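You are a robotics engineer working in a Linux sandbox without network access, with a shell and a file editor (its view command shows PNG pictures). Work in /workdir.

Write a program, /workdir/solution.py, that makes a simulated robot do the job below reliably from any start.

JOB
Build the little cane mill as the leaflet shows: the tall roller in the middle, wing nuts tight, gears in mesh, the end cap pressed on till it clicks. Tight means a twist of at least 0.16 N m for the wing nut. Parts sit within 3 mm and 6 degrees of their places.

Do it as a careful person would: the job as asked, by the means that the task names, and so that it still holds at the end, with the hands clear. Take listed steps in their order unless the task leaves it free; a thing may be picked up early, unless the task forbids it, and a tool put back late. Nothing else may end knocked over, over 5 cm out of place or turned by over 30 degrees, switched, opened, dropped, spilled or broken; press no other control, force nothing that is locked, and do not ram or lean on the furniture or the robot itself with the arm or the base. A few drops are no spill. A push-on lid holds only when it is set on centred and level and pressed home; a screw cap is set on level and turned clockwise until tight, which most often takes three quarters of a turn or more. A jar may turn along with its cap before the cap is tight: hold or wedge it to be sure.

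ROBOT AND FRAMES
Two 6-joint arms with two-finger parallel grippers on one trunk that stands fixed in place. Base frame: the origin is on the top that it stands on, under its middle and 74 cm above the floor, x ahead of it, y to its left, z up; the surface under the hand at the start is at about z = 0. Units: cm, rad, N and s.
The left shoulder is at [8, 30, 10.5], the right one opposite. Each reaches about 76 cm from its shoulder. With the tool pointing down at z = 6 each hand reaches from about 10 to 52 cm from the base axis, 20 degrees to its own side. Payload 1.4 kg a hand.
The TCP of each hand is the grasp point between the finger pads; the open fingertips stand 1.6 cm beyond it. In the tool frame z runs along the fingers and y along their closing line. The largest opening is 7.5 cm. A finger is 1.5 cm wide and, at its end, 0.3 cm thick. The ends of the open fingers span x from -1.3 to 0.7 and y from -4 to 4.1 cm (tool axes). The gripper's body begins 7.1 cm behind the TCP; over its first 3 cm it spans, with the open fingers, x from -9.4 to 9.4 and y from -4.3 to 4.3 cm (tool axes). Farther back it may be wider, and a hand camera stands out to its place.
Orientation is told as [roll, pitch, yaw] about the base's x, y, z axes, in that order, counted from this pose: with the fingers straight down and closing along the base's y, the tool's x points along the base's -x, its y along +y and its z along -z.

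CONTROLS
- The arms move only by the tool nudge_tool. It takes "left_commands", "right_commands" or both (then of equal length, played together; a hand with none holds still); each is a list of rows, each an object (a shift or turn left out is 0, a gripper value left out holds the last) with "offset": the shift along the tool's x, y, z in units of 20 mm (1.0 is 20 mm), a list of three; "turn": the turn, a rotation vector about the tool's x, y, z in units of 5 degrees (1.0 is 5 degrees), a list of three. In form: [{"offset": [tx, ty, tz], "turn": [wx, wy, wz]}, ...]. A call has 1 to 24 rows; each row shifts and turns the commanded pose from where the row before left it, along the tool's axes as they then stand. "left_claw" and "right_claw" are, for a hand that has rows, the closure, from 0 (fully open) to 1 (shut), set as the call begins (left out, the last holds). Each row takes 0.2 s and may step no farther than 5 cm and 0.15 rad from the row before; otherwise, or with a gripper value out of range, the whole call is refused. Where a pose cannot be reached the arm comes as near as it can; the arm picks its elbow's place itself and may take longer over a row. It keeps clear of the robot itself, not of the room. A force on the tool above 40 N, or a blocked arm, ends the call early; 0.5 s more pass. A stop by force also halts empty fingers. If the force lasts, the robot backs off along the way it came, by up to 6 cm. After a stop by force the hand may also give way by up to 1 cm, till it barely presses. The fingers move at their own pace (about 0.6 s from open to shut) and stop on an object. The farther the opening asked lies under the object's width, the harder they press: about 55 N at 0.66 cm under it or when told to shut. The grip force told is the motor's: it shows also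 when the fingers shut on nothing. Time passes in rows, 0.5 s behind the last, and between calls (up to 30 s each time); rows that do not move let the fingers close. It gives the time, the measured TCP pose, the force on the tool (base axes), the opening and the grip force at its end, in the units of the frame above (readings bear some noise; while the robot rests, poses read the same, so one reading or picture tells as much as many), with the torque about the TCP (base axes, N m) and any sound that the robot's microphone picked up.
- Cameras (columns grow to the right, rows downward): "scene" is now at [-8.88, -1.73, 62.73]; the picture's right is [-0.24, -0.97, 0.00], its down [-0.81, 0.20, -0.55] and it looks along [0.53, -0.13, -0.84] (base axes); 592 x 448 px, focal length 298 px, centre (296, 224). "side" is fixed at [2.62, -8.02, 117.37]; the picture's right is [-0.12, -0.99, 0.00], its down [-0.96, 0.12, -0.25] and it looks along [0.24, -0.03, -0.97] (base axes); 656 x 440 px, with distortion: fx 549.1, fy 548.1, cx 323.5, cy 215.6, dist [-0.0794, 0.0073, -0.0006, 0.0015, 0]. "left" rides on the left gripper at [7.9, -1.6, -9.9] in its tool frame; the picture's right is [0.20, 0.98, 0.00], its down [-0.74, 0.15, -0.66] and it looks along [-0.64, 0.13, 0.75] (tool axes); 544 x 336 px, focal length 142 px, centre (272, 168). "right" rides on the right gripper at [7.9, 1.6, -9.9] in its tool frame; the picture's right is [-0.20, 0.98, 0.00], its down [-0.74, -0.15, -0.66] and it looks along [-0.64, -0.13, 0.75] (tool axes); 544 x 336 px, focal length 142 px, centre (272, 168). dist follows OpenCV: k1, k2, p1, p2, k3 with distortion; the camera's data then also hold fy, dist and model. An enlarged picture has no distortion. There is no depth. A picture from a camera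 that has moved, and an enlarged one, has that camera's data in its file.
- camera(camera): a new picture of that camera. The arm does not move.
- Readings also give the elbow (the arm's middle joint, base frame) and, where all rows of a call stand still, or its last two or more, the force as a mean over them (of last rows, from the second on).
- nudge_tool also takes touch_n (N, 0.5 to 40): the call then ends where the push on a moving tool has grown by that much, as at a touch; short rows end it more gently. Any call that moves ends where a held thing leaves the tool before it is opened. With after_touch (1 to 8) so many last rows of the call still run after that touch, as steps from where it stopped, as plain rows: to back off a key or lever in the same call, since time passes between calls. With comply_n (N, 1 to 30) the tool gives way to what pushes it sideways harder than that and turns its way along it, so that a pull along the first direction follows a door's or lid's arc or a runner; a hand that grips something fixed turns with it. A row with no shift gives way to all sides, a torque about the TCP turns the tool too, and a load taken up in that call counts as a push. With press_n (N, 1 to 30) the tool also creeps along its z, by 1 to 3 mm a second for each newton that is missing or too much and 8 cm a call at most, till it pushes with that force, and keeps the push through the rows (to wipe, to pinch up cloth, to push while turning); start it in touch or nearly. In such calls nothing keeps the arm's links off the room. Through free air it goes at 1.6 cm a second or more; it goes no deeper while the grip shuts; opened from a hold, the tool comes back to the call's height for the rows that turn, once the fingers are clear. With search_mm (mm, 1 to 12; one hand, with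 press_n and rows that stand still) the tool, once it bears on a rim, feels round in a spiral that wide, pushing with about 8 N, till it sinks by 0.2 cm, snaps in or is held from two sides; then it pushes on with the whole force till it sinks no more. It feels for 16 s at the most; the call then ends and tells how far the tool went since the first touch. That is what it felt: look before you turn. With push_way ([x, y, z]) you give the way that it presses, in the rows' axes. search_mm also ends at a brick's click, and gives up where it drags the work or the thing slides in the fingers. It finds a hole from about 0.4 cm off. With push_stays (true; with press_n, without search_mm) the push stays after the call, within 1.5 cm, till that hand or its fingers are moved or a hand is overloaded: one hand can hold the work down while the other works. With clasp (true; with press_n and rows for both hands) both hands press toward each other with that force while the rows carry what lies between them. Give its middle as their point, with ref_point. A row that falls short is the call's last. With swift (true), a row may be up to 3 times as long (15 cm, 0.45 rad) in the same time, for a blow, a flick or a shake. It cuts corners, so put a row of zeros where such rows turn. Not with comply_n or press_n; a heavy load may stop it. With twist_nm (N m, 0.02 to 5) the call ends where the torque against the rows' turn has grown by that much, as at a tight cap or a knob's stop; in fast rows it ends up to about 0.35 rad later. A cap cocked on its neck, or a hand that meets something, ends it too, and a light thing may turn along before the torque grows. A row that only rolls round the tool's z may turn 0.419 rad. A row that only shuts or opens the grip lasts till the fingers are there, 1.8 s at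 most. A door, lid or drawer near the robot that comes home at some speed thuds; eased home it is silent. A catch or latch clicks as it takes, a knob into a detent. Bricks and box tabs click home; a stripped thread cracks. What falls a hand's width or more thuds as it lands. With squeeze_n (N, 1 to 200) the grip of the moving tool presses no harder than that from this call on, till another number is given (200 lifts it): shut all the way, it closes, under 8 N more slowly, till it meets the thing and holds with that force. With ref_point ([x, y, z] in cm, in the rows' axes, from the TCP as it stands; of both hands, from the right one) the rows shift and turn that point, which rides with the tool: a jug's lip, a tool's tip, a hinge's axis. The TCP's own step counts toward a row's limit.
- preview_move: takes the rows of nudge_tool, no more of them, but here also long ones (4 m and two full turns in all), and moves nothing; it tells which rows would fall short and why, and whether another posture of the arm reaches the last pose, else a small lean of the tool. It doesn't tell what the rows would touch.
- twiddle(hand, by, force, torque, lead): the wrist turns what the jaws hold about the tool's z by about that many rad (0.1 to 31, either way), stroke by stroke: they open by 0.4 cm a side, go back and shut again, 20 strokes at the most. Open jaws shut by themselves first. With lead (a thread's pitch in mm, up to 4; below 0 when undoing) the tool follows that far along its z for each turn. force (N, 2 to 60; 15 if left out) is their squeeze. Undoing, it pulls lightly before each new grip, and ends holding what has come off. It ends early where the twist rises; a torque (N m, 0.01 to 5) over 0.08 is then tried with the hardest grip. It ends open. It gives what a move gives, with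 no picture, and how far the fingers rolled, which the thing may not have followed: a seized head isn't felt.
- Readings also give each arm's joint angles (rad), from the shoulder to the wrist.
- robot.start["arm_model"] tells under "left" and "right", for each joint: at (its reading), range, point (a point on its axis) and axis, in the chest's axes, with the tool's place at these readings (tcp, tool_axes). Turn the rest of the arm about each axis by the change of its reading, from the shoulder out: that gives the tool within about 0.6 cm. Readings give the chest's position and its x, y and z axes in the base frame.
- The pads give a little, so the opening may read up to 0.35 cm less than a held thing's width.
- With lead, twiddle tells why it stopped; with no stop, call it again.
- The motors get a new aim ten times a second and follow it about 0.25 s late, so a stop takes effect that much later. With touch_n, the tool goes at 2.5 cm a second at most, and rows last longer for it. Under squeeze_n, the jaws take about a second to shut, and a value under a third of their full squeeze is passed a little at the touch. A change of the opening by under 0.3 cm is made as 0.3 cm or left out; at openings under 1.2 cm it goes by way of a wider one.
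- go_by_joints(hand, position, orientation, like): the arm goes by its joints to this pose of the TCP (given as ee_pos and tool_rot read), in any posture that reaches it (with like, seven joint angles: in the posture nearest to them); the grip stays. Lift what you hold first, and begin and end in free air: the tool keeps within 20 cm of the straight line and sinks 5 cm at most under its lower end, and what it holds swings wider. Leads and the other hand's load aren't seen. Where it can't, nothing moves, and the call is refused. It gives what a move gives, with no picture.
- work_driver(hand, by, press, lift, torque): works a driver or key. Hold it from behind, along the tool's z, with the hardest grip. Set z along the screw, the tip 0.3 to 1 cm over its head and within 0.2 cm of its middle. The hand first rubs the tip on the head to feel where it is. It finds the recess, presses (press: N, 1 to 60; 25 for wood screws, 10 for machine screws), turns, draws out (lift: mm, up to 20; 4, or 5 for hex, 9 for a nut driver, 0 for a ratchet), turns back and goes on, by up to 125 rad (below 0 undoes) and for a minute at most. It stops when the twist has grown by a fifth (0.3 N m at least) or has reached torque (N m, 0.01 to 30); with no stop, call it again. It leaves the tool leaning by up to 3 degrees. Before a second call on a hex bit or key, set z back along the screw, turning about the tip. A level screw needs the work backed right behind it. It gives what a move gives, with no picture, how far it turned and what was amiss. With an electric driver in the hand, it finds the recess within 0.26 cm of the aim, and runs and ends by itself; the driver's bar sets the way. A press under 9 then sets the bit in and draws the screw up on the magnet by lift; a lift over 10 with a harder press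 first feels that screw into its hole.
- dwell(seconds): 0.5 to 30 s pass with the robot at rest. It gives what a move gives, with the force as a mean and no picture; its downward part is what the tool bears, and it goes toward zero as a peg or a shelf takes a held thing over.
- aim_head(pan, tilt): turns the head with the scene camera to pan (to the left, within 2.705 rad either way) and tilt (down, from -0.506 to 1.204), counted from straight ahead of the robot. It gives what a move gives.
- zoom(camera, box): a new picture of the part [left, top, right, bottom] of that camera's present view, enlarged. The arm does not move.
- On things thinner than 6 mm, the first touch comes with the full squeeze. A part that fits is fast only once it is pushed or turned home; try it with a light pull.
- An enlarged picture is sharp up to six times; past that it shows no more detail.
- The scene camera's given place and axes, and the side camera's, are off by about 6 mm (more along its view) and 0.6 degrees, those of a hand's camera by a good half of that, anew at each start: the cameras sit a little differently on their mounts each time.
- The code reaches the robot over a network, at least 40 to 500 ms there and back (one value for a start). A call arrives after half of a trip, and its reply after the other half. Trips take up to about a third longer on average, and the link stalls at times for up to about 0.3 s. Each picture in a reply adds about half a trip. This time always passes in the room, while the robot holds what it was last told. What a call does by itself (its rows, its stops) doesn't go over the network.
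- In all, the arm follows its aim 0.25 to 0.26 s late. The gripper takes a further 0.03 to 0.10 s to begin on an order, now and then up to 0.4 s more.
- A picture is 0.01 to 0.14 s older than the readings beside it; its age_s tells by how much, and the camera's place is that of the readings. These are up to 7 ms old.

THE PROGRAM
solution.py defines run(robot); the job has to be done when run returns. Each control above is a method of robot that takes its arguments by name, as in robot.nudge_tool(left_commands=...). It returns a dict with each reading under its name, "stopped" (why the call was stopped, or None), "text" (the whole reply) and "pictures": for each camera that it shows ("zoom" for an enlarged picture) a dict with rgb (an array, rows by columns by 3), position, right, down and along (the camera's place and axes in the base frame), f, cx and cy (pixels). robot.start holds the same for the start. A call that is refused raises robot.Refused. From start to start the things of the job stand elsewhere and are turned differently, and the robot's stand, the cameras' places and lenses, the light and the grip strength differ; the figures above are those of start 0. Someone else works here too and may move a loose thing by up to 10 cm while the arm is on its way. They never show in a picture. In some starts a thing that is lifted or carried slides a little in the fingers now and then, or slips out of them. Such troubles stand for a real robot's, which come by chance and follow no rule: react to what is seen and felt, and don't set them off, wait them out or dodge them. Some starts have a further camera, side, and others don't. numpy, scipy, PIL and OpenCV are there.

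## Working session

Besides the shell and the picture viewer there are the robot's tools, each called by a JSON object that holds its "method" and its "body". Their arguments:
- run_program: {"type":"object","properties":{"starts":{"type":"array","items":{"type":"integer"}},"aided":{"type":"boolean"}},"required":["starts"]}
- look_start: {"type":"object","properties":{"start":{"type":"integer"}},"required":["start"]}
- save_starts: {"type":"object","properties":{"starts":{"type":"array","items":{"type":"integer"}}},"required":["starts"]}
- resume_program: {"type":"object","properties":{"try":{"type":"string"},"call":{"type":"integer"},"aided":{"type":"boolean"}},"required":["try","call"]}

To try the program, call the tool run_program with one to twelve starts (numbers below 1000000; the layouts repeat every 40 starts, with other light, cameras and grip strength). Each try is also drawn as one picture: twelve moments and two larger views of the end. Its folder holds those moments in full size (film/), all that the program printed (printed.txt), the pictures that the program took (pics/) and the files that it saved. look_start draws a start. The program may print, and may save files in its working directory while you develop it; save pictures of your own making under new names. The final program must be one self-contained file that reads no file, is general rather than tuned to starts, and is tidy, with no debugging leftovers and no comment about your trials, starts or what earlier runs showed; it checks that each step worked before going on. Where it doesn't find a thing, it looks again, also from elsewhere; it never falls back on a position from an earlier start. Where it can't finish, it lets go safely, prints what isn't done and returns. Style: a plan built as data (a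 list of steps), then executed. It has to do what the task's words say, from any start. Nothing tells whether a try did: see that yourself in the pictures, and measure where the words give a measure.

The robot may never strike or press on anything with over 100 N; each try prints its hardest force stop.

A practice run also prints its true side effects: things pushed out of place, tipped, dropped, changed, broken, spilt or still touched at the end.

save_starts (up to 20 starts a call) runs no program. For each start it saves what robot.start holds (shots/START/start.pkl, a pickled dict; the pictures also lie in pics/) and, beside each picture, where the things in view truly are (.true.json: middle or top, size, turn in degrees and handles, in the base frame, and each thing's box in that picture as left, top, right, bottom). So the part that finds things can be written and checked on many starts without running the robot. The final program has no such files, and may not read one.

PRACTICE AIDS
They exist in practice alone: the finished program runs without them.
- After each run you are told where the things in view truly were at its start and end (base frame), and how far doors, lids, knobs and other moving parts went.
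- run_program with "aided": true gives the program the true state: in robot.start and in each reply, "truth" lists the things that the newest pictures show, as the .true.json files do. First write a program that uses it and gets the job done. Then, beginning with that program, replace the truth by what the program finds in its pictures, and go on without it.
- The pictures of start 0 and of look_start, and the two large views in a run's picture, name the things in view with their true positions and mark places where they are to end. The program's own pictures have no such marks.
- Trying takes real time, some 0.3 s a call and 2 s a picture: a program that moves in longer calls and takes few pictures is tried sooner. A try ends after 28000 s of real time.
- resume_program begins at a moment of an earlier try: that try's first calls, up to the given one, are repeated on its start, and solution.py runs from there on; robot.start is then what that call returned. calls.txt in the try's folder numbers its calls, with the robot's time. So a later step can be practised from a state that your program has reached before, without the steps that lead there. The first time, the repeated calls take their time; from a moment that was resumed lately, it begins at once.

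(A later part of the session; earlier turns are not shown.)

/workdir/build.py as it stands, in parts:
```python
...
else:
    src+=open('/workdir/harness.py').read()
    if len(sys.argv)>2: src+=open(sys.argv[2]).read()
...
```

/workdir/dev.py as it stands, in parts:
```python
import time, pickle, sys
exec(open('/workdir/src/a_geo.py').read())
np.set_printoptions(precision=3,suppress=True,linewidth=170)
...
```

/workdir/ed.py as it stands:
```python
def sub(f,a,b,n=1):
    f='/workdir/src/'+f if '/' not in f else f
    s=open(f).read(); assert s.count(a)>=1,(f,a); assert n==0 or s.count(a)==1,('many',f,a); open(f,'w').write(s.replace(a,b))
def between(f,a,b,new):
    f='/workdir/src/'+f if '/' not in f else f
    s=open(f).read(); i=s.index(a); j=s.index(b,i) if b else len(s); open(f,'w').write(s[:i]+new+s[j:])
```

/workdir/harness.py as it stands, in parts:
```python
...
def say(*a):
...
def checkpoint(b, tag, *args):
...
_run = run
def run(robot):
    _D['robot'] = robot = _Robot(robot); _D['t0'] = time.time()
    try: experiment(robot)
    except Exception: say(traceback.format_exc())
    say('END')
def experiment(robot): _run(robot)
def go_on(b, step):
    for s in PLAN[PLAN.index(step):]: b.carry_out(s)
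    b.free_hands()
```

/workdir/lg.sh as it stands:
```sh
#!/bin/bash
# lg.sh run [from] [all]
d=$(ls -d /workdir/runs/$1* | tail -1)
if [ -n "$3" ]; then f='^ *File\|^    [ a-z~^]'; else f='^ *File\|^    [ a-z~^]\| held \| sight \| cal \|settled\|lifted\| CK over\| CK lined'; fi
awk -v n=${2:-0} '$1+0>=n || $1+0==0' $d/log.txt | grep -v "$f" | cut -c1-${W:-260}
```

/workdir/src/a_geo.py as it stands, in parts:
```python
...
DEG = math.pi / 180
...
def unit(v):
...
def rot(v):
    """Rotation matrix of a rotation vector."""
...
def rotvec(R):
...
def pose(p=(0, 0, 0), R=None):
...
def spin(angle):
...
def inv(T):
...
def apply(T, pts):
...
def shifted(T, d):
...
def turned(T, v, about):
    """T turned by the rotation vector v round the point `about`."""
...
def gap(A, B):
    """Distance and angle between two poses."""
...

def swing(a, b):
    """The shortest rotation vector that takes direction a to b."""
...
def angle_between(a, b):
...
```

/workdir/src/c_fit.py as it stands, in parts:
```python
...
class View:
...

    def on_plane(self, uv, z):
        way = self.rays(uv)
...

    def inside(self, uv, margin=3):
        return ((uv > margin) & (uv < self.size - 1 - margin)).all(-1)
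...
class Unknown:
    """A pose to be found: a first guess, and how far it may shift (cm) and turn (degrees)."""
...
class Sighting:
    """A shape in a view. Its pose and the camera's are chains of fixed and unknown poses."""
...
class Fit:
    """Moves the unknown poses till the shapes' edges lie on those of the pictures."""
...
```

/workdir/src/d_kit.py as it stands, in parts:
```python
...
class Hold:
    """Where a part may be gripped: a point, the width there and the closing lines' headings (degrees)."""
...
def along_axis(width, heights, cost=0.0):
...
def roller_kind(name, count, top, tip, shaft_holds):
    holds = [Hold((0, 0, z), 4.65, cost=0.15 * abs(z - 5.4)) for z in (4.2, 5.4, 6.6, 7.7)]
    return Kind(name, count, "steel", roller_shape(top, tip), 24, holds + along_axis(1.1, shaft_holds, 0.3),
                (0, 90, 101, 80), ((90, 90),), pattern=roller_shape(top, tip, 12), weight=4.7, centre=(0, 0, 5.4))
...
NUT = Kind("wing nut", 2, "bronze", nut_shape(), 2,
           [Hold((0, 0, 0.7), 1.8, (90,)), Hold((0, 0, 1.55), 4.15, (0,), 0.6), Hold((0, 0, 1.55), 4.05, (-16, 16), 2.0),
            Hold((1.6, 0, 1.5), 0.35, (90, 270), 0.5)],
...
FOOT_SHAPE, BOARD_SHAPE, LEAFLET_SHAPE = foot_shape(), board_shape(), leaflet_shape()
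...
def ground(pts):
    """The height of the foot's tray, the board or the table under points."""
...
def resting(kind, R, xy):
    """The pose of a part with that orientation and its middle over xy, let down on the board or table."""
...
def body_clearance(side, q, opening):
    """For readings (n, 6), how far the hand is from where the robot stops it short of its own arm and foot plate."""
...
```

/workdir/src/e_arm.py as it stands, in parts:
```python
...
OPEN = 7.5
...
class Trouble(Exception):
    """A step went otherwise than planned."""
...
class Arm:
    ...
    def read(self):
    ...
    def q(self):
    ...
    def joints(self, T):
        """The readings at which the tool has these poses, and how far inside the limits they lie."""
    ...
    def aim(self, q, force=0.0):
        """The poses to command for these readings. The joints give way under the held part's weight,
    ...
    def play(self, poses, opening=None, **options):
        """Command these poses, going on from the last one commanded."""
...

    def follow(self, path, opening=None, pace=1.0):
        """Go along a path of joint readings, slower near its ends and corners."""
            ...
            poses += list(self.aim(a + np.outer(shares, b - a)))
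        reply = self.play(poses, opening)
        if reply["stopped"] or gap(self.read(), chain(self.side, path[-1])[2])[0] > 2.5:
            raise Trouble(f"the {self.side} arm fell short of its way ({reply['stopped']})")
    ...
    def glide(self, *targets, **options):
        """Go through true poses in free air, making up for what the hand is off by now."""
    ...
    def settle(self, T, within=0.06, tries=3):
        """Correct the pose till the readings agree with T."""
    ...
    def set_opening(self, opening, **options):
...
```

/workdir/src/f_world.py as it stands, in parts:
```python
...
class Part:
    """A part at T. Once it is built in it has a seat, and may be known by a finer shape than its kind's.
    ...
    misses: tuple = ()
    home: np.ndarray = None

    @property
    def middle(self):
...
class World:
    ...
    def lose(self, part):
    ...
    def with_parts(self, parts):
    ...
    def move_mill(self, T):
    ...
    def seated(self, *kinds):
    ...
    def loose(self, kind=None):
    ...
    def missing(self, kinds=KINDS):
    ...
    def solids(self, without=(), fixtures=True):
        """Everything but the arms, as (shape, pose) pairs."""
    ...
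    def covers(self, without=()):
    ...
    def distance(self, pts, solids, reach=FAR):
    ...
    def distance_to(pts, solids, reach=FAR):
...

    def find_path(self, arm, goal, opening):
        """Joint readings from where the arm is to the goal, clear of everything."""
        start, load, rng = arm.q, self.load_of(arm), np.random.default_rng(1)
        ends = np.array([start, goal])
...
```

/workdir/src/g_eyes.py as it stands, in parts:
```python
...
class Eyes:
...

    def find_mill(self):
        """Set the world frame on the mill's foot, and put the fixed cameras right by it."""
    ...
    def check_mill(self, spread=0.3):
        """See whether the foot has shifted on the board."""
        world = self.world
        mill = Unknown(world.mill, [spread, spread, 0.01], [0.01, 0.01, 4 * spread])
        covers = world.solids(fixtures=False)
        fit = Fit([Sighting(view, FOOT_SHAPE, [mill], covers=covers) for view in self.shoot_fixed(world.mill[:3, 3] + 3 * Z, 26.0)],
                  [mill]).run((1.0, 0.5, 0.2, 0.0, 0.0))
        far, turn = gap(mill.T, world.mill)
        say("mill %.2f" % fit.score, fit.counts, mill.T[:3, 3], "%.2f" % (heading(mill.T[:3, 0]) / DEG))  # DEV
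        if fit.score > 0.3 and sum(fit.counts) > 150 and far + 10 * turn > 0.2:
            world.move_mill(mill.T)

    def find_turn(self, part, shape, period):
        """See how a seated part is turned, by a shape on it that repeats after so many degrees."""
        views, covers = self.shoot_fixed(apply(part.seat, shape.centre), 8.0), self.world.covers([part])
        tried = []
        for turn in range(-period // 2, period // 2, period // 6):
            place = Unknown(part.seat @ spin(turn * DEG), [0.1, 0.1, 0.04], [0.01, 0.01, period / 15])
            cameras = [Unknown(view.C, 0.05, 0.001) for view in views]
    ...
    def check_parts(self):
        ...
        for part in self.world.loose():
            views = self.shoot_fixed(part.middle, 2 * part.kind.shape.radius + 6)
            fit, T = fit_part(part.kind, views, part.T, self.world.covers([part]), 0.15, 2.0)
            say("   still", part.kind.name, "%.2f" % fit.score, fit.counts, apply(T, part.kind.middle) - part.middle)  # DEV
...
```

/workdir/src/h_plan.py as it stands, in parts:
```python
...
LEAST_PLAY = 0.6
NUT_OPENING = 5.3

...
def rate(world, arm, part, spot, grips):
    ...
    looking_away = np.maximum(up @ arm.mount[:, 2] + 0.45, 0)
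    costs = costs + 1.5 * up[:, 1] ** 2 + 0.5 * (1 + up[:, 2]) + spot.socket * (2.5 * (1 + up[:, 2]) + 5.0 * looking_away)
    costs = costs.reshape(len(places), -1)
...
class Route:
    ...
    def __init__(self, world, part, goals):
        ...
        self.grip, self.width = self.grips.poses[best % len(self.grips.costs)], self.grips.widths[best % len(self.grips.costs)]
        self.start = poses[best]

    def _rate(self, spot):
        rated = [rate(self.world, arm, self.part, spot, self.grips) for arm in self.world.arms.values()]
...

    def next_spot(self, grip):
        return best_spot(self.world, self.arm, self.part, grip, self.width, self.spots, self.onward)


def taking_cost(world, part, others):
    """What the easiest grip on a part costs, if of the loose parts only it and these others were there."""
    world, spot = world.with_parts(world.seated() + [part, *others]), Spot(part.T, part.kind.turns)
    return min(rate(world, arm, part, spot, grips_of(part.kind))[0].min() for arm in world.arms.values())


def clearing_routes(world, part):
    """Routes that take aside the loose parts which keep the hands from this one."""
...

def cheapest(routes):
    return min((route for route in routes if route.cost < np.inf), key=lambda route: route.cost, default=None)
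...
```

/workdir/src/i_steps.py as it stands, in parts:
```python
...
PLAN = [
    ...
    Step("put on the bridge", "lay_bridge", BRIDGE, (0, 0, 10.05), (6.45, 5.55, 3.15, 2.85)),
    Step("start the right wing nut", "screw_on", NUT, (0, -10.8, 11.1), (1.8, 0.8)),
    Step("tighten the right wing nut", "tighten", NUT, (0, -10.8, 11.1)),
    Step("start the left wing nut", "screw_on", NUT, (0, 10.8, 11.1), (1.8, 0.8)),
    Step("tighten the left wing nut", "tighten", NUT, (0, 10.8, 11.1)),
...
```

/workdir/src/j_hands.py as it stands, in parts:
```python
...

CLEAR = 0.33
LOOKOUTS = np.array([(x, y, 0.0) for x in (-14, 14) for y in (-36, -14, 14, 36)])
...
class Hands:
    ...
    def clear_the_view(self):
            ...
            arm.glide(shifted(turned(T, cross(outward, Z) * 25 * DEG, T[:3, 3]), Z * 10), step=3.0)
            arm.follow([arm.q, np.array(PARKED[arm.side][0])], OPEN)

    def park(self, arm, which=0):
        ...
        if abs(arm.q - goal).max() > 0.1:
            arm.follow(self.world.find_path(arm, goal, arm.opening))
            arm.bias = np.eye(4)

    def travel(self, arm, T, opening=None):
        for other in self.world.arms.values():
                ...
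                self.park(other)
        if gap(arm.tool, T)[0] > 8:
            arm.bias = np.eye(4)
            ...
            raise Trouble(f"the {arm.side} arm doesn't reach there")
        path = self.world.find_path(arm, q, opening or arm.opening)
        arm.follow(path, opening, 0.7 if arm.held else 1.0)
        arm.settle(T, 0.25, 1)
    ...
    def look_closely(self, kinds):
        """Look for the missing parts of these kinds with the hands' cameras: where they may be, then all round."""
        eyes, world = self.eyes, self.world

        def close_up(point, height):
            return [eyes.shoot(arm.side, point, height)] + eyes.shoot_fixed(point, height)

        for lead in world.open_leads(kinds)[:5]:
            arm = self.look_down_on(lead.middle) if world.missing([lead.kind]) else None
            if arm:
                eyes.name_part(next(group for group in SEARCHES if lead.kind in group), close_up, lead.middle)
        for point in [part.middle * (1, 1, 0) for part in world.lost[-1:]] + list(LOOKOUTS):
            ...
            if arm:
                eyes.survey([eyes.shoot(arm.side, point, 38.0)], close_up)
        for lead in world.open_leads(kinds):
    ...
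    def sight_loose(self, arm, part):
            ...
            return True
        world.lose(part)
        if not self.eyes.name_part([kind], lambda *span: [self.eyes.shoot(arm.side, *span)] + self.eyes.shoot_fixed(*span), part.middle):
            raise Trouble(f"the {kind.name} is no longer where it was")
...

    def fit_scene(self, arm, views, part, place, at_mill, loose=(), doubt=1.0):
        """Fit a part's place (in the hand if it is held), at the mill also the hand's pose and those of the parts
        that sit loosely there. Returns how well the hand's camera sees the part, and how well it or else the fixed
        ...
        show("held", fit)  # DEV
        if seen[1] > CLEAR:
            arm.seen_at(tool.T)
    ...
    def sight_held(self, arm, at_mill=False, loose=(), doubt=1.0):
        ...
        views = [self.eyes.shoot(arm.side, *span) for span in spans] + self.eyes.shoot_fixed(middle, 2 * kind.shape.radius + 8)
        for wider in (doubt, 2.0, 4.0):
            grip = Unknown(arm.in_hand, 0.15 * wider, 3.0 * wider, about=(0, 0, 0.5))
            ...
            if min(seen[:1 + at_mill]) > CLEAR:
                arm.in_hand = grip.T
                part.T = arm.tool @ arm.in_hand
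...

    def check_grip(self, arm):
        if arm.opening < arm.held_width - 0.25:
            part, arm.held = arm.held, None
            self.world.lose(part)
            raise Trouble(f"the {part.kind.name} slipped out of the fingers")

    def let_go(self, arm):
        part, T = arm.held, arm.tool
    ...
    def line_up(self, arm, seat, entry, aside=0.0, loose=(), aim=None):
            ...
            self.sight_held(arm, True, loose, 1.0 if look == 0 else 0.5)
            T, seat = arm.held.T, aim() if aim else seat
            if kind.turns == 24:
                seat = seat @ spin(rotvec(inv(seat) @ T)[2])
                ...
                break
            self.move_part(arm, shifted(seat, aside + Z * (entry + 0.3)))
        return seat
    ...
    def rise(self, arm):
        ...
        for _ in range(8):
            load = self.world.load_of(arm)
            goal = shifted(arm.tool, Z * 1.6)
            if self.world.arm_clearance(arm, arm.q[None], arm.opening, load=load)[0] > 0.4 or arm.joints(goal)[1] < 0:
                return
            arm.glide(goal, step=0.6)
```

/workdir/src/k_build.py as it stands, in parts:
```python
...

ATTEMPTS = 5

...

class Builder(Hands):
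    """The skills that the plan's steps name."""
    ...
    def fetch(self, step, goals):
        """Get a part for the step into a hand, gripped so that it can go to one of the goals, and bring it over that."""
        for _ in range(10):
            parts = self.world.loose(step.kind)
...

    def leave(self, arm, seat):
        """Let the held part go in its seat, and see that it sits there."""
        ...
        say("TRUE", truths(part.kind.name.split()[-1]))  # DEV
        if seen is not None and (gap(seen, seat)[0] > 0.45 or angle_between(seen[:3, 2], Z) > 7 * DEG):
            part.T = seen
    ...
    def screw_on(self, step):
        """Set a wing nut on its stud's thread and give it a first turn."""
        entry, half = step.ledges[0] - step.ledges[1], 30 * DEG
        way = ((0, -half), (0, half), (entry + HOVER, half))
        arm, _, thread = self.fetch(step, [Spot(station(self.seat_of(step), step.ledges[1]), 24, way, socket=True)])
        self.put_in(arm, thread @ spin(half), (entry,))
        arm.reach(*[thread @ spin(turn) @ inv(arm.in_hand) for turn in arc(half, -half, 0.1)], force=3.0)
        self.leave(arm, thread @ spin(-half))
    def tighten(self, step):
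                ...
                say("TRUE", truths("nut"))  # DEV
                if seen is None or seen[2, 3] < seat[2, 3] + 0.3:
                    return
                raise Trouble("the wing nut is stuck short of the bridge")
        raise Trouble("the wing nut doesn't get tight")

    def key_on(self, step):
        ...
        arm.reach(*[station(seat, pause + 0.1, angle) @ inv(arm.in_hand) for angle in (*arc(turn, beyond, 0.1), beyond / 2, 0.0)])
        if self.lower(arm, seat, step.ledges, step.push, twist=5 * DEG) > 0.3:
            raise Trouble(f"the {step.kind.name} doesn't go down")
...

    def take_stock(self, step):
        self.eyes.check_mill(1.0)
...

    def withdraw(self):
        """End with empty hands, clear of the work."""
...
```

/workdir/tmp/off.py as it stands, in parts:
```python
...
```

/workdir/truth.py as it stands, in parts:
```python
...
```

```bash
cd /workdir && export OMP_NUM_THREADS=1 OPENBLAS_NUM_THREADS=1; rm -rf tmp/src_old; cp -r src tmp/src_old; python3 - <<'E'
from ed import *
# --- kit
sub('d_kit.py',"along_axis(1.1, shaft_holds, 0.3)","along_axis(1.1, shaft_holds, 2.0)")
# --- plan
sub('h_plan.py',"    costs = costs + 1.5 * up[:, 1] ** 2","    shaky = np.tile(np.maximum(grips.costs - 2.0, 0), len(places))\n    costs = costs + 1.5 * up[:, 1] ** 2")
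sub('h_plan.py',"spot.socket * (2.5 * (1 + up[:, 2]) + 5.0 * looking_away)","spot.socket * (2.5 * (1 + up[:, 2]) + 5.0 * (looking_away + shaky))")
sub('d_kit.py',"Hold((0, 0, 1.55), 4.05, (-16, 16), 2.0)","Hold((0, 0, 1.55), 4.05, (-16, 16), 3.0)")
between('h_plan.py','    def next_spot','def taking_cost','''    def next_spot(self, grip):
        """Where to take the part, now that it is gripped so, and its pose there."""
        found = best_spot(self.world, self.arm, self.part, grip, self.width, self.spots, self.onward)
        if not found and not alike(grip, self.grip):
            raise Trouble(f"the {self.part.kind.name} has shifted in the fingers")
        return found or self.planned


''')
sub('h_plan.py',"        self.start = poses[best]\n","""        self.start, self.planned = poses[best], self.planned_spot(put[:, best], best)
""")
sub('h_plan.py',"    def _rate(self, spot):","""    def planned_spot(self, costs, best):
        spot = self.spots[int((costs + self.onward).argmin())]
        return spot, self._rate(spot)[1][best]

    def _rate(self, spot):""")
sub('h_plan.py',"def planned_spot","def _planned_spot"); sub('h_plan.py',"self.planned_spot","self._planned_spot")
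sub('a_geo.py','def swing(a, b):','''def alike(A, B, far=0.7, turn=7 * DEG):
    return all(np.less(gap(A, B), (far, turn)))


def swing(a, b):''')
between('h_plan.py','def taking_cost','def clearing_routes','''def taking_costs(world, part):
    return np.concatenate([rate(world, arm, part, Spot(part.T, part.kind.turns), grips_of(part.kind))[0] for arm in world.arms.values()])


def taking_cost(world, part, others):
    """What the easiest grip on a part costs, if of the loose parts only it and these others were there."""
    return taking_costs(world.with_parts(world.seated() + [part, *others]), part).min()


''')
sub('h_plan.py','def cheapest(routes):','''def shoves(world, part):
    """Pushes with the fingertips that slide a part: how easy it may then be to grip, the arm, where the tool starts, and its move."""
    kind, skin = part.kind, apply(part.T, part.kind.skin)
    rest = world.with_parts([other for other in world.parts if other is not part])
    stances = [(0, 180), (15, 180), (38, 0), *itertools.product((0, 20, 38), (90, -90))]
    stances = np.array([spin(turn * DEG) @ fingertip_at(0.55 * Z, lean * DEG) for lean, turn in stances])
    openings = np.full(len(stances), SHOVE_OPENING)
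    for bearing, far in itertools.product(np.arange(0, 360, 30) * DEG, (2.5, 5.0)):
        way = rot(Z * bearing) @ X
        if world.distance(np.linspace(skin, skin + way * (far + 0.5), 8).reshape(-1, 3) + 0.3 * Z, rest.solids() + world.stand).min() < -0.1:
            continue
        behind = part.middle + way * (((skin - part.middle) @ way).min() - 1.4)
        tools, move = pose([*behind[:2], ground(part.middle)]) @ spin(bearing) @ stances, way * (far + 0.8)
        costs = np.array([strain(world, arm, np.array([tools, pose(3 * Z) @ tools]), openings)
                          + strain(rest, arm, np.array([pose(move * share) @ tools for share in (0.33, 0.67, 1)]), openings)
                          for arm in world.arms.values()])
        if costs.min() < np.inf:
            outcomes = [resting(kind, rot(Z * turn * DEG) @ part.T[:3, :3], part.middle + far * way) for turn in (0, 0, -25, 25, -50, 50)]
            ease = np.mean([np.log1p(np.isfinite(taking_costs(rest, Part(kind, T))).sum()) for T in outcomes])
            side, stance = np.unravel_index(costs.argmin(), costs.shape)
            yield ease - 0.1 * costs.min(), list(world.arms.values())[side], part, tools[stance], move


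def cheapest(routes):''')
sub('h_plan.py','NUT_OPENING = 5.3','NUT_OPENING, SHOVE_OPENING = 5.3, 1.3')
sub('h_plan.py','"""Pushes with the fingertips that slide a part: how easy it may then be to grip, the arm, where the tool starts, and its move."""',
 '"""Pushes with the fingertips that slide a part, as (how easy it may then be to grip, arm, part, tool\'s start, move)."""')
# --- steps
sub('i_steps.py','NUT, (0, -10.8, 11.1), (1.8, 0.8))','NUT, (0, -10.8, 11.9), (1.0,))')
sub('i_steps.py','NUT, (0, 10.8, 11.1), (1.8, 0.8))','NUT, (0, 10.8, 11.9), (1.0,))')
# --- hands
sub('j_hands.py','CLEAR = 0.33','CLEAR, FAINT = 0.33, 0.24')
between('j_hands.py','    def travel','        if gap(arm.tool, T)','''    def reopen(self, arm, opening):
        """Set the empty fingers; where they might touch something meanwhile, first go part of the way to the parking place."""
        def room(q):
            return np.min([self.world.arm_clearance(arm, q, between) for between in np.linspace(arm.opening, opening, 4)], 0)

        if abs(opening - arm.opening) < 0.15:
            return
        if room(arm.q[None])[0] < 0.6:
            path = self.world.find_path(arm, np.array(PARKED[arm.side][0]), arm.opening)
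            for i, leg in enumerate(np.linspace(path[:-1], path[1:], 40, axis=1)):
                clear = leg[room(leg) > 1.2]
                if len(clear):
                    arm.follow(path[:i + 1] + [clear[0]])
                    break
        arm.set_opening(opening)

    def travel(self, arm, T, opening=None):
        for other in self.world.arms.values():
            if other is not arm and not other.held:
                self.park(other)
        if opening:
            self.reopen(arm, opening)
''')
sub('j_hands.py',"        arm.follow(path, opening, 0.7 if arm.held else 1.0)","        arm.follow(path, opening, 0.7 if arm.held else 1.0)")
between('j_hands.py',"        world.lose(part)\n        if not self.eyes.name_part([kind]","    def fit_scene",'''        self.find_again(arm, part)
        world.parts[-1].misses = part.misses + ((arm.side, arm.tool),)
        return False

    def find_again(self, arm, part):
        self.world.lose(part)
        if not self.eyes.name_part([part.kind], self.eyes.close_ups(arm), part.middle):
            raise Trouble(f"the {part.kind.name} is no longer where it was")

''')
sub('g_eyes.py','    def find_mill(self):','''    def close_ups(self, arm):
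        """A function that takes pictures of a point with this hand's camera and the fixed ones."""
        return lambda point, height: [self.shoot(arm.side, point, height)] + self.shoot_fixed(point, height)

    def find_mill(self):''')
sub('j_hands.py','''        eyes, world = self.eyes, self.world

        def close_up(point, height):
            return [eyes.shoot(arm.side, point, height)] + eyes.shoot_fixed(point, height)

''','''        eyes, world = self.eyes, self.world
''')
sub('j_hands.py',"if lead.kind in group), close_up, lead.middle)","if lead.kind in group), eyes.close_ups(arm), lead.middle)")
sub('j_hands.py',"point, 38.0)], close_up)","point, 38.0)], eyes.close_ups(arm))")
sub('j_hands.py',"at_mill, loose=(), doubt=1.0):\n        \"\"\"Fit a part","at_mill, loose=(), doubt=1.0, least=CLEAR):\n        \"\"\"Fit a part")
sub('j_hands.py',"        if seen[1] > CLEAR:","        if seen[1] > least:")
between('j_hands.py',"        for wider in (doubt, 2.0, 4.0):","                arm.in_hand = grip.T",'''        tries = [(doubt, 0, CLEAR), (2.0, 0, CLEAR), (4.0, 0, CLEAR)] + [(2.0, pivot, CLEAR + 0.05) for pivot in (18, -18, 36, -36, 54, -54)]
        for wider, pivot, least in tries + [(doubt, 0, FAINT)]:
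            grip = Unknown(turned(arm.in_hand, Y * pivot * DEG, 0.5 * Z), 0.15 * wider, 3.0 * wider, about=0.5 * Z)
            seen = self.fit_scene(arm, views, part, grip, at_mill, loose, min(wider, 2.5), least)
            if min(seen[:1 + at_mill]) > least:
''')
sub('j_hands.py',"    def check_grip(self, arm):",'''    def shove(self, parts):
        """Slide one of these parts with the fingertips to where it is easier to grip."""
        options = [option for part in parts if part.kind.shape.radius < 4.5 for option in shoves(self.world, part)]
        if not options:
            raise Trouble(f"no {parts[0].kind.name} is within reach")
        _, arm, part, start, move = max(options, key=lambda option: option[0])
        say("shove", arm.side, part.middle, move, "lean %.0f" % (angle_between(start[:3, 2], -Z) / DEG), ["%.1f" % o[0] for o in options])  # DEV
        before = part.middle
        self.travel(arm, shifted(start, 3 * Z), SHOVE_OPENING)
        if self.sight_loose(arm, part):
            start = shifted(start, (part.middle - before) * (1, 1, 0))
            arm.glide(start, step=0.6, touch_n=12)
            arm.settle(start, 0.1, 2)
            arm.glide(shifted(start, move), step=0.4, touch_n=15)
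            way, T = unit(move), arm.tool
            part.T = shifted(part.T, way * max((T - start)[:3, 3] @ way - 0.8, 0))
            arm.glide(shifted(T, -0.7 * way), shifted(T, 3 * Z - 0.7 * way), step=0.6)
            self.find_again(arm, part)

    def check_grip(self, arm):''')
sub('j_hands.py',"            part, arm.held = arm.held, None\n","            part, arm.held = arm.held, None\n            part.T = arm.tool @ arm.in_hand\n")
sub('j_hands.py',"            T, seat = arm.held.T, aim() if aim else seat\n","            T, seat = arm.held.T, aim() if aim else seat\n")
sub('j_hands.py',"            self.move_part(arm, shifted(seat, aside + Z * (entry + 0.3)))","""            if math.hypot(*off[:2, 3]) > 2.5 or tilt > 14 * DEG:
                raise Trouble(f"the {kind.name} has shifted in the fingers")
            self.move_part(arm, shifted(seat, aside + Z * (entry + 0.3)))""")
# --- eyes: the mill's check tells which seated parts don't show
sub('g_eyes.py','''        """See whether the foot has shifted on the board."""''','''        """See whether the foot has shifted on the board. Returns the parts in it that don't show where they should."""''')
sub('g_eyes.py','''        covers = world.solids(fixtures=False)
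        fit = Fit([Sighting(view, FOOT_SHAPE, [mill], covers=covers) for view in self.shoot_fixed(world.mill[:3, 3] + 3 * Z, 26.0)],
                  [mill]).run((1.0, 0.5, 0.2, 0.0, 0.0))
''','''        covers, views = world.solids(fixtures=False), self.shoot_fixed(world.mill[:3, 3] + 4 * Z, 28.0)
        fit = Fit([Sighting(view, FOOT_SHAPE, [mill], covers=covers) for view in views], [mill]).run((1.0, 0.5, 0.2, 0.0, 0.0))
''')
sub('g_eyes.py','''            world.move_mill(mill.T)
''','''            world.move_mill(mill.T)
        return [part for part in world.seated() if self.is_absent(part, views)]

    def is_absent(self, part, views):
        fit, T = fit_part(part.kind, views, part.T, self.world.covers([part]), 0.15, 2.0)
        if part.seat is None or fit.score < 0.35 and sum(fit.counts) > 60: say("   still", part.kind.name, "%.2f" % fit.score, fit.counts, apply(T, part.kind.middle) - part.middle)  # DEV
        return sum(fit.counts) > 60 and fit.score < 0.3
''')
between('g_eyes.py',"            views = self.shoot_fixed(part.middle, 2 * part.kind.shape.radius + 6)\n            fit, T","                self.world.lose(part)","""            if self.is_absent(part, self.shoot_fixed(part.middle, 2 * part.kind.shape.radius + 6)):
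""")
# --- builder
between('k_build.py',"        for _ in range(10):","    def leave",'''        for _ in range(12):
            parts = self.world.loose(step.kind)
            if not parts:
                raise Trouble(f"no {step.kind.name} is in sight")
            in_the_way = [p for p in parts if np.linalg.norm(p.T[:2, 3] - goals[0].T[:2, 3]) < 2.0]
            route = (cheapest(Route(self.world, part, goals) for part in in_the_way or parts)
                     or cheapest(route for part in parts for route in clearing_routes(self.world, part)))
            if route: say("route", step.name, route.arm.side, "%.1f" % route.cost, route.part.middle, "tilt %.0f" % (route.part.tilt / DEG), "w %.2f" % route.width, "lean %.0f" % (angle_between((route.start @ route.grip)[:3, 2], -Z) / DEG), route.grip[:3, 3])  # DEV
            if not route:
                self.shove(parts)
            elif self.pick_up(route):
                if in_the_way:
                    self.rise(route.arm)
                spot, T = self.carry(route)
                if spot in goals:
                    checkpoint(self, "over", step, route.arm.side, spot, T)  # DEV
                    return route.arm, spot, T
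                self.set_down(route.arm, spot, T)
        raise Trouble(f"the {step.kind.name} can't be gripped the right way")

''')
sub('j_hands.py',"    def let_go(self, arm):",'''    def carry(self, route):
        """Bring the held part over the next spot of its route. Returns that spot and the part's pose there."""
        arm = route.arm
        self.sight_held(arm)
        for _ in range(3):
            grip = arm.in_hand
            spot, T = route.next_spot(inv(grip))
            self.travel(arm, station(T, *spot.way[-1]) @ inv(grip))
            self.sight_held(arm)
            if alike(grip, arm.in_hand):
                return spot, T
        raise Trouble(f"the {route.part.kind.name} keeps shifting in the fingers")

    def let_go(self, arm):''')
sub('k_build.py','''        entry, half = step.ledges[0] - step.ledges[1], 30 * DEG
        way = ((0, -half), (0, half), (entry + HOVER, half))
        arm, _, thread = self.fetch(step, [Spot(station(self.seat_of(step), step.ledges[1]), 24, way, socket=True)])
        self.put_in(arm, thread @ spin(half), (entry,))
''','''        half = 30 * DEG
        way = ((0, -half), (0, half), (step.ledges[0] + HOVER, half))
        arm, _, thread = self.fetch(step, [Spot(self.seat_of(step), 24, way, socket=True)])
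        self.put_in(arm, thread @ spin(half), step.ledges)
''')
sub('k_build.py',"        if self.lower(arm, seat, step.ledges, step.push, twist=5 * DEG) > 0.3:","        outward = 0.02 * (seat - self.world.mill)[:3, 3] * (1, 1, 0)\n        if self.lower(arm, shifted(seat, outward), step.ledges, step.push, twist=5 * DEG) > 0.3:")
between('k_build.py',"    def take_stock","    def withdraw",'''    def check_work(self, spread=0.3):
        """See that the mill holds all that has been put in. A part that two looks don't find there is lost."""
        for part in self.eyes.check_mill(spread):
            arm = self.look_down_on(part.middle)
            if arm and self.eyes.is_absent(part, self.eyes.close_ups(arm)(part.middle, 2 * part.kind.shape.radius + 6)):
                self.world.lose(part)
                raise Trouble(f"the {part.kind.name} is no longer in its place")

    def look_in_seat(self, step):
        """A part that got out of the fingers over its seat may be on its way in, or in it."""
        seat, world = self.seat_of(step), self.world
        lost = [p for p in world.lost if p.kind is step.kind and np.linalg.norm((p.T - seat)[:2, 3]) < 3]
        arm = self.look_down_on(seat[:3, 3]) if lost and world.missing([step.kind]) else None
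        if arm:
            views, turn = self.eyes.close_ups(arm)(seat[:3, 3], 2 * step.kind.shape.radius + 8), rotvec(inv(seat) @ lost[-1].T)[2]
            fits = [fit_part(step.kind, views, station(seat, height, turn + more * DEG), world.covers())
                    for height in (0, *step.ledges) for more in (0, -15, 15, -35, 35)]
            fit, T = max(fits, key=lambda pair: pair[0].score)
            say("in seat? %.2f" % fit.score, (inv(seat) @ T)[:3, 3], rotvec(inv(seat) @ T) / DEG)  # DEV
            if fit.score > CLEAR + 0.05:
                world.parts.append(Part(step.kind, T, T if sits_right(T, seat) else None))

    def take_stock(self, step):
        self.check_work(1.0)
        self.eyes.check_parts()
        self.look_in_seat(step)
        self.look_past_arms([0, 1])
        self.look_closely([step.kind])
        self.eyes.sort_rollers()

    def is_done(self, step):
        """Whether the step's seat is filled, and, for a nut that is to be tightened, whether that was felt."""
        there = [p for p in self.world.seated(step.kind) if np.linalg.norm((p.seat - self.seat_of(step))[:2, 3]) < 1.5]
        return bool(there) and (step.skill != "tighten" or there[0].tight)

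    def to_do(self):
        return [step for step in PLAN if not self.is_done(step)]

    def is_open(self, step):
        """Whether nothing that is built in stands over the step's seat."""
        seat = self.seat_of(step)[:3, 3]
        over = [(p.kind.solid, p.T) for p in self.world.seated() if p.seat[2, 3] > seat[2] + 0.1 and p.kind is not step.kind]
        return World.distance_to(seat + np.outer(np.arange(0, 18, 0.5), Z), over).min() > 0.3

    def work(self):
        """Do the plan's steps in their order. Where one goes wrong, clear up, look again and go on from there."""
        failures, shaken, step = dict.fromkeys(PLAN, 0), False, PLAN[0]
        while shaken or self.to_do():
            step = (self.to_do() or [step])[0]
            checkpoint(self, "step", step)  # DEV
            if not self.is_open(step):
                raise Trouble(f"the way to the {step.kind.name}'s seat is closed")
            try:
                if shaken:
                    self.free_hands()
                    self.take_stock(step)
                else:
                    getattr(self, step.skill)(step)
                    self.check_work()
                shaken = False
            except Exception as mishap:
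                say("TROUBLE", mishap, "" if isinstance(mishap, Trouble) else traceback.format_exc())  # DEV
                failures[step], shaken = failures[step] + 1, True
                if failures[step] == ATTEMPTS:
                    raise

''')
between('k_build.py',"def run(robot):",None,'''def run(robot):
    builder = Builder(robot)
    try:
        builder.get_ready()
        builder.work()
        print("The mill is built.")
    except Exception as mishap:
        say("GAVE UP", traceback.format_exc())  # DEV
        print(f"Stopped: {mishap}. Not done: {'; '.join(step.name for step in builder.to_do())}.")
    builder.withdraw()
''')
sub('k_build.py',"if seen is not None and (gap(seen, seat)[0] > 0.45 or angle_between(seen[:3, 2], Z) > 7 * DEG):","if seen is not None and not sits_right(seen, seat):")
sub('k_build.py',"class Builder(Hands):",'''def sits_right(T, seat):
    return gap(T, seat)[0] < 0.45 and angle_between(T[:3, 2], Z) < 7 * DEG


class Builder(Hands):''')
sub('k_build.py','''                if seen is None or seen[2, 3] < seat[2, 3] + 0.3:
                    return
                raise Trouble("the wing nut is stuck short of the bridge")
''','''                if seen is not None and seen[2, 3] > seat[2, 3] + 0.3:
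                    raise Trouble("the wing nut is stuck short of the bridge")
                nut.tight = True
                return
''')
sub('k_build.py',"ATTEMPTS = 5","ATTEMPTS = 6")
sub('f_world.py',"    home: np.ndarray = None\n","    home: np.ndarray = None\n    tight: bool = False\n")
between('/workdir/harness.py',"def go_on",None,"def go_on(b): b.work(); b.withdraw()\n")
E
python3 build.py final; python3 build.py dev
```

```text
2750 lines
unused: ['finger_shape', 'run'] ['on_plane', '__post_init__']
2846 lines
```

```bash
cd /workdir && export OMP_NUM_THREADS=1 OPENBLAS_NUM_THREADS=1; python3 - <<'E'
from ed import *
between('c_fit.py','    def on_plane','    def inside','')
sub('j_hands.py',"""        path = self.world.find_path(arm, q, opening or arm.opening)
        arm.follow(path, opening, 0.7 if arm.held else 1.0)""","""        arm.follow(self.world.find_path(arm, q), 0.7 if arm.held else 1.0)""")
sub('j_hands.py',"find_path(arm, goal, arm.opening)","find_path(arm, goal)")
sub('j_hands.py',"np.array(PARKED[arm.side][0]), arm.opening)","np.array(PARKED[arm.side][0]))")
sub('j_hands.py',"np.array(PARKED[arm.side][0])], OPEN)","np.array(PARKED[arm.side][0])])")
sub('f_world.py',"def find_path(self, arm, goal, opening):","def find_path(self, arm, goal):")
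sub('f_world.py',"start, load, rng = arm.q, self.load_of(arm),","start, opening, load, rng = arm.q, arm.opening, self.load_of(arm),")
sub('e_arm.py',"def follow(self, path, opening=None, pace=1.0):","def follow(self, path, pace=1.0):")
sub('e_arm.py',"reply = self.play(poses, opening)\n        if reply[\"stopped\"] or gap","reply = self.play(poses)\n        if reply[\"stopped\"] or gap")
between('j_hands.py',"            load = self.world.load_of(arm)\n            goal","            arm.glide(goal, step=0.6)",'''            goal = shifted(arm.tool, Z * 1.6)
            q, room = arm.joints(goal)
            if room < 0 or body_clearance(arm.side, q[None], arm.opening)[0] < arm.caution:
                return
            if self.world.arm_clearance(arm, arm.q[None], arm.opening, load=self.world.load_of(arm))[0] > 0.4:
                return
''')
E
grep -n "rays" src/*.py; W=150 ./lg.sh 042_start138 0 all | head -48; head -30 runs/042_start138/calls.txt | tr '\n' ';'; ls runs/042_start138/ck | head -3
```

```text
src/b_shape.py:88:        """Which of the rays start + t * way, 0 < t < ahead, pass through the solid."""
src/c_fit.py:32:    def rays(self, uv):
  27   35    [14.9 -0.2  1.2] bridge score 0.85 worth 146.5 [14.98 -0.02  1.32] 0
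  29   41    [ -1.  -25.1   1.2] crank score 0.58 worth 28.6 [  0.38 -23.25   3.5 ] 0
  31   60    [-0.4 45.7  0. ] bush score 0.47 worth 18.6 [-0.55 45.18 -0.06] 74
  33   78    [-19.3  11.5   0. ] bush score 0.54 worth 27.8 [-19.33  11.97  -0.23] 180
  35   90    [-14.5 -20.9   0. ] wing nut score 0.49 worth 17.0 [-14.6  -20.99  -0.24] 1
  37  108    [-10.6  35.8   1.2] bush score 0.56 worth 17.8 [-11.16  35.88   1.04] 0
  39  128    [-11.2 -39.2   1.2] wing nut score 0.46 worth 11.0 [-11.41 -39.77   0.96] 1
  41  134    [ 24.2 -28.7   0. ] end cap score 0.32 worth 8.5 [ 24.5  -28.64  -0.04] 86
  43  137    [ -6.7 -45.5   0. ] end cap score 0.57 worth 17.1 [ -6.61 -45.75  -0.49] 1
  45  155    [14.  28.9  5.9] side roller score 0.40 worth 13.9 [13.96 28.96  6.09] 0
  47  176    [24.2 19.3  4.7] side roller score 0.26 worth 1.5 [24.56 17.23  1.13] 97
  49  189    [14.6 34.9  5.9] king roller score 0.16 worth -20.6 [14.21 38.27  1.  ] 105
  51  195    [24.8 16.   4.7] side roller score 0.15 worth -3.4 [25.44 15.25  1.56] 79
  53  205    [ 12.5 -26.    5.9] side roller score 0.13 worth -8.0 [ 13.84 -28.22   3.06] 105
  55  213    [24.2  24.7   1.14] king roller score 0.39 worth 15.5 [25.2  25.74  1.31] 102
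  57  223    [24.5 13.3  4.7] side roller score 0.22 worth -0.1 [22.81 14.74  1.4 ] 98
  59  227    [20.6   4.6   1.14] side roller score 0.17 worth -4.6 [20.31  2.84  3.25] 82
  61  231    [14.6 18.1  5.9] side roller score 0.11 worth -17.7 [14.13 20.5   1.82] 103
  63  236    [ 13.1 -37.7   1.2] gear score 0.55 worth 17.0 [ 13.95 -37.98   1.24] 0
  65  240    [-27.1  22.9   0. ] gear score 0.09 worth 15.5 [-28.24  22.38   0.44] 144
  67  247    [ 11.  -26.9   1.2] gear score 0.54 worth 16.0 [ 12.17 -27.39   1.24] 0
  69  251    [14.  24.4  1.2] gear score 0.16 worth -2.0 [15.85 24.65  1.73] 135
  71  257    [14.  15.1  1.2] gear score 0.21 worth 0.7 [16.85 15.78  1.7 ] 135
  73  261    [  5.  -40.7   1.2] gear score 0.54 worth 24.5 [  5.56 -42.26   1.21] 0
  75  270    [-5.5  19.9   3.75] spacer score 0.56 worth 14.2 [-5.5  19.98  3.72] 0
  77  276    [-5.5  28.    3.75] spacer score 0.59 worth 15.9 [-5.51 27.97  3.73] 0
  93  304    [24.8 16.   4.7] side roller score 0.40 worth -20.0 [24.6  15.29 -0.8 ] 90
  95  308    [14.6 34.9  5.9] side roller score 0.13 worth -22.4 [14.25 36.72  0.86] 93
  97  312    [24.2 19.3  4.7] side roller score 0.19 worth -2.5 [24.56 16.61  1.4 ] 78
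  99  315    [24.2 13.3  4.7] side roller score 0.42 worth 5.0 [24.59 13.67  1.04] 90
 101  321    [20.6   4.6   1.14] side roller score 0.16 worth -5.5 [20.43  4.18  3.32] 80
 103  325    [14.6 17.8  5.9] side roller score 0.12 worth -7.7 [13.99 20.38  2.55] 103
 105  332    [ -1.9 -27.8   5.9] side roller score 0.13 worth -13.1 [ -0.45 -25.87   1.84] 97
 107  339    [  2.   -20.9    2.34] side roller score 0.17 worth -11.1 [  2.2  -20.93   2.59] 92
 109  345    [ -0.1  -24.5    2.34] side roller score 0.10 worth -12.1 [  1.1  -21.6    1.74] 89
 109  345 CK surveyed
 113  360 cal left [0.52 0.47] [450, 450] [-0.41  0.18 -0.21] 4.33
 115  371 cal left [0.63 0.68] [450, 285] [ 1.42 -0.66  0.36] 0.90
 119  385 cal left [0.5  0.33] [450, 246] [ 0.14 -0.09  0.11] 0.69
 121  393 cal left [0.51 0.46] [450, 226] [-0.24  0.05 -0.49] 0.20
 123  402 cal left [0.51 0.51] [450, 432] [-0.12 -0.02  0.21] 0.86
 125  408 cal left [0.67 0.58] [450, 275] [ 0.22 -0.11 -0.01] 0.66
 125  410 cal left [0.52 0.47] [450, 450] [-0.21  0.16 -0.01] 0.22
 125  412 cal left [0.63 0.68] [450, 285] [ 0.11  0.17 -0.19] 0.50
 125  414 cal left [0.5  0.33] [450, 246] [ 0.23  0.13 -0.05] 0.57
 125  416 cal left [0.51 0.45] [450, 226] [-0.19 -0.07 -0.29] 0.30
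 125  419 cal left [0.51 0.51] [450, 432] [-0.01  0.04  0.16] 0.81
 125  422 cal left [0.67 0.58] [450, 275] [ 0.21 -0.11 -0.  ] 0.65
1 1.5 s nudge_tool;2 5.7 s nudge_tool;3 7.3 s nudge_tool;4 12.5 s nudge_tool;5 12.8 s zoom;6 13.2 s zoom;7 13.6 s zoom;8 14.1 s zoom;9 15.1 s zoom;10 15.6 s zoom;11 16.0 s zoom;12 17.1 s zoom;13 17.6 s zoom;14 18.0 s zoom;15 18.5 s zoom;16 18.9 s zoom;17 19.4 s zoom;18 19.8 s zoom;19 20.2 s zoom;20 20.6 s zoom;21 21.0 s zoom;22 21.4 s zoom;23 21.8 s zoom;24 22.3 s zoom;25 22.7 s zoom;26 23.7 s zoom;27 24.1 s zoom;28 26.2 s zoom;29 26.7 s zoom;30 28.2 s zoom;0109.pkl
0368.pkl
0386.pkl
```

```bash
cd /workdir && export OMP_NUM_THREADS=1 OPENBLAS_NUM_THREADS=1; python3 - <<'E'
from ed import *
between('c_fit.py','    def rays','    def inside','')
exec(open('tmp/off.py').read()); exec(open('tmp/rep.py').read())
run='runs/042_start138'
ims=[picture(run,n)['rgb'][:440,:592] for n in (18,19,54,55)]
cv2.imwrite('tmp/a.png',np.vstack([np.hstack(ims[:2]),np.hstack(ims[2:])])[...,::-1])
E
python3 -c "
import sys; sys.path.insert(0,'/workdir')
from truth import truth
for t in truth(18): print(t['name'],t.get('centre'),t.get('size'),t.get('tilt'))" | cut -c1-100
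```

```text
bridge plate [47.5, -2.0, 2.5] [25.0, 4.6, 1.0] 0
bronze bush [31.9, 43.2, 1.2] [2.8, 2.8, 2.3] 74
bronze bush [13.1, 10.0, 1.2] [2.8, 2.8, 2.3] 180
bronze bush [21.3, 33.9, 2.4] [2.8, 2.8, 2.3] 0
end cap [25.9, -47.8, 0.8] [2.2, 2.2, 1.5] 0
iron gear [44.7, -29.4, 2.4] [5.7, 5.7, 2.4] 0
iron gear [38.1, -44.3, 2.4] [5.7, 5.7, 2.4] 0
iron gear [46.5, -40.0, 2.4] [5.7, 5.7, 2.4] 0
king roller [57.7, 23.8, 2.5] [4.7, 4.7, 15.1] 102
mill crank [32.9, -25.2, 4.7] [15.6, 2.5, 7.0] 0
side roller [53.7, 28.5, 5.9] [4.7, 4.7, 11.8] 0
side roller [46.5, 27.0, 7.2] [4.7, 4.7, 11.8] 0
spacer tube [27.0, 26.0, 5.0] [1.8, 1.7, 7.5] 0
spacer tube [27.0, 18.0, 5.0] [1.8, 1.7, 7.5] 0
wing nut [17.9, -23.0, 1.1] [4.2, 1.8, 2.1] 0
wing nut [21.1, -41.8, 2.3] [4.2, 1.8, 2.1] 0
```

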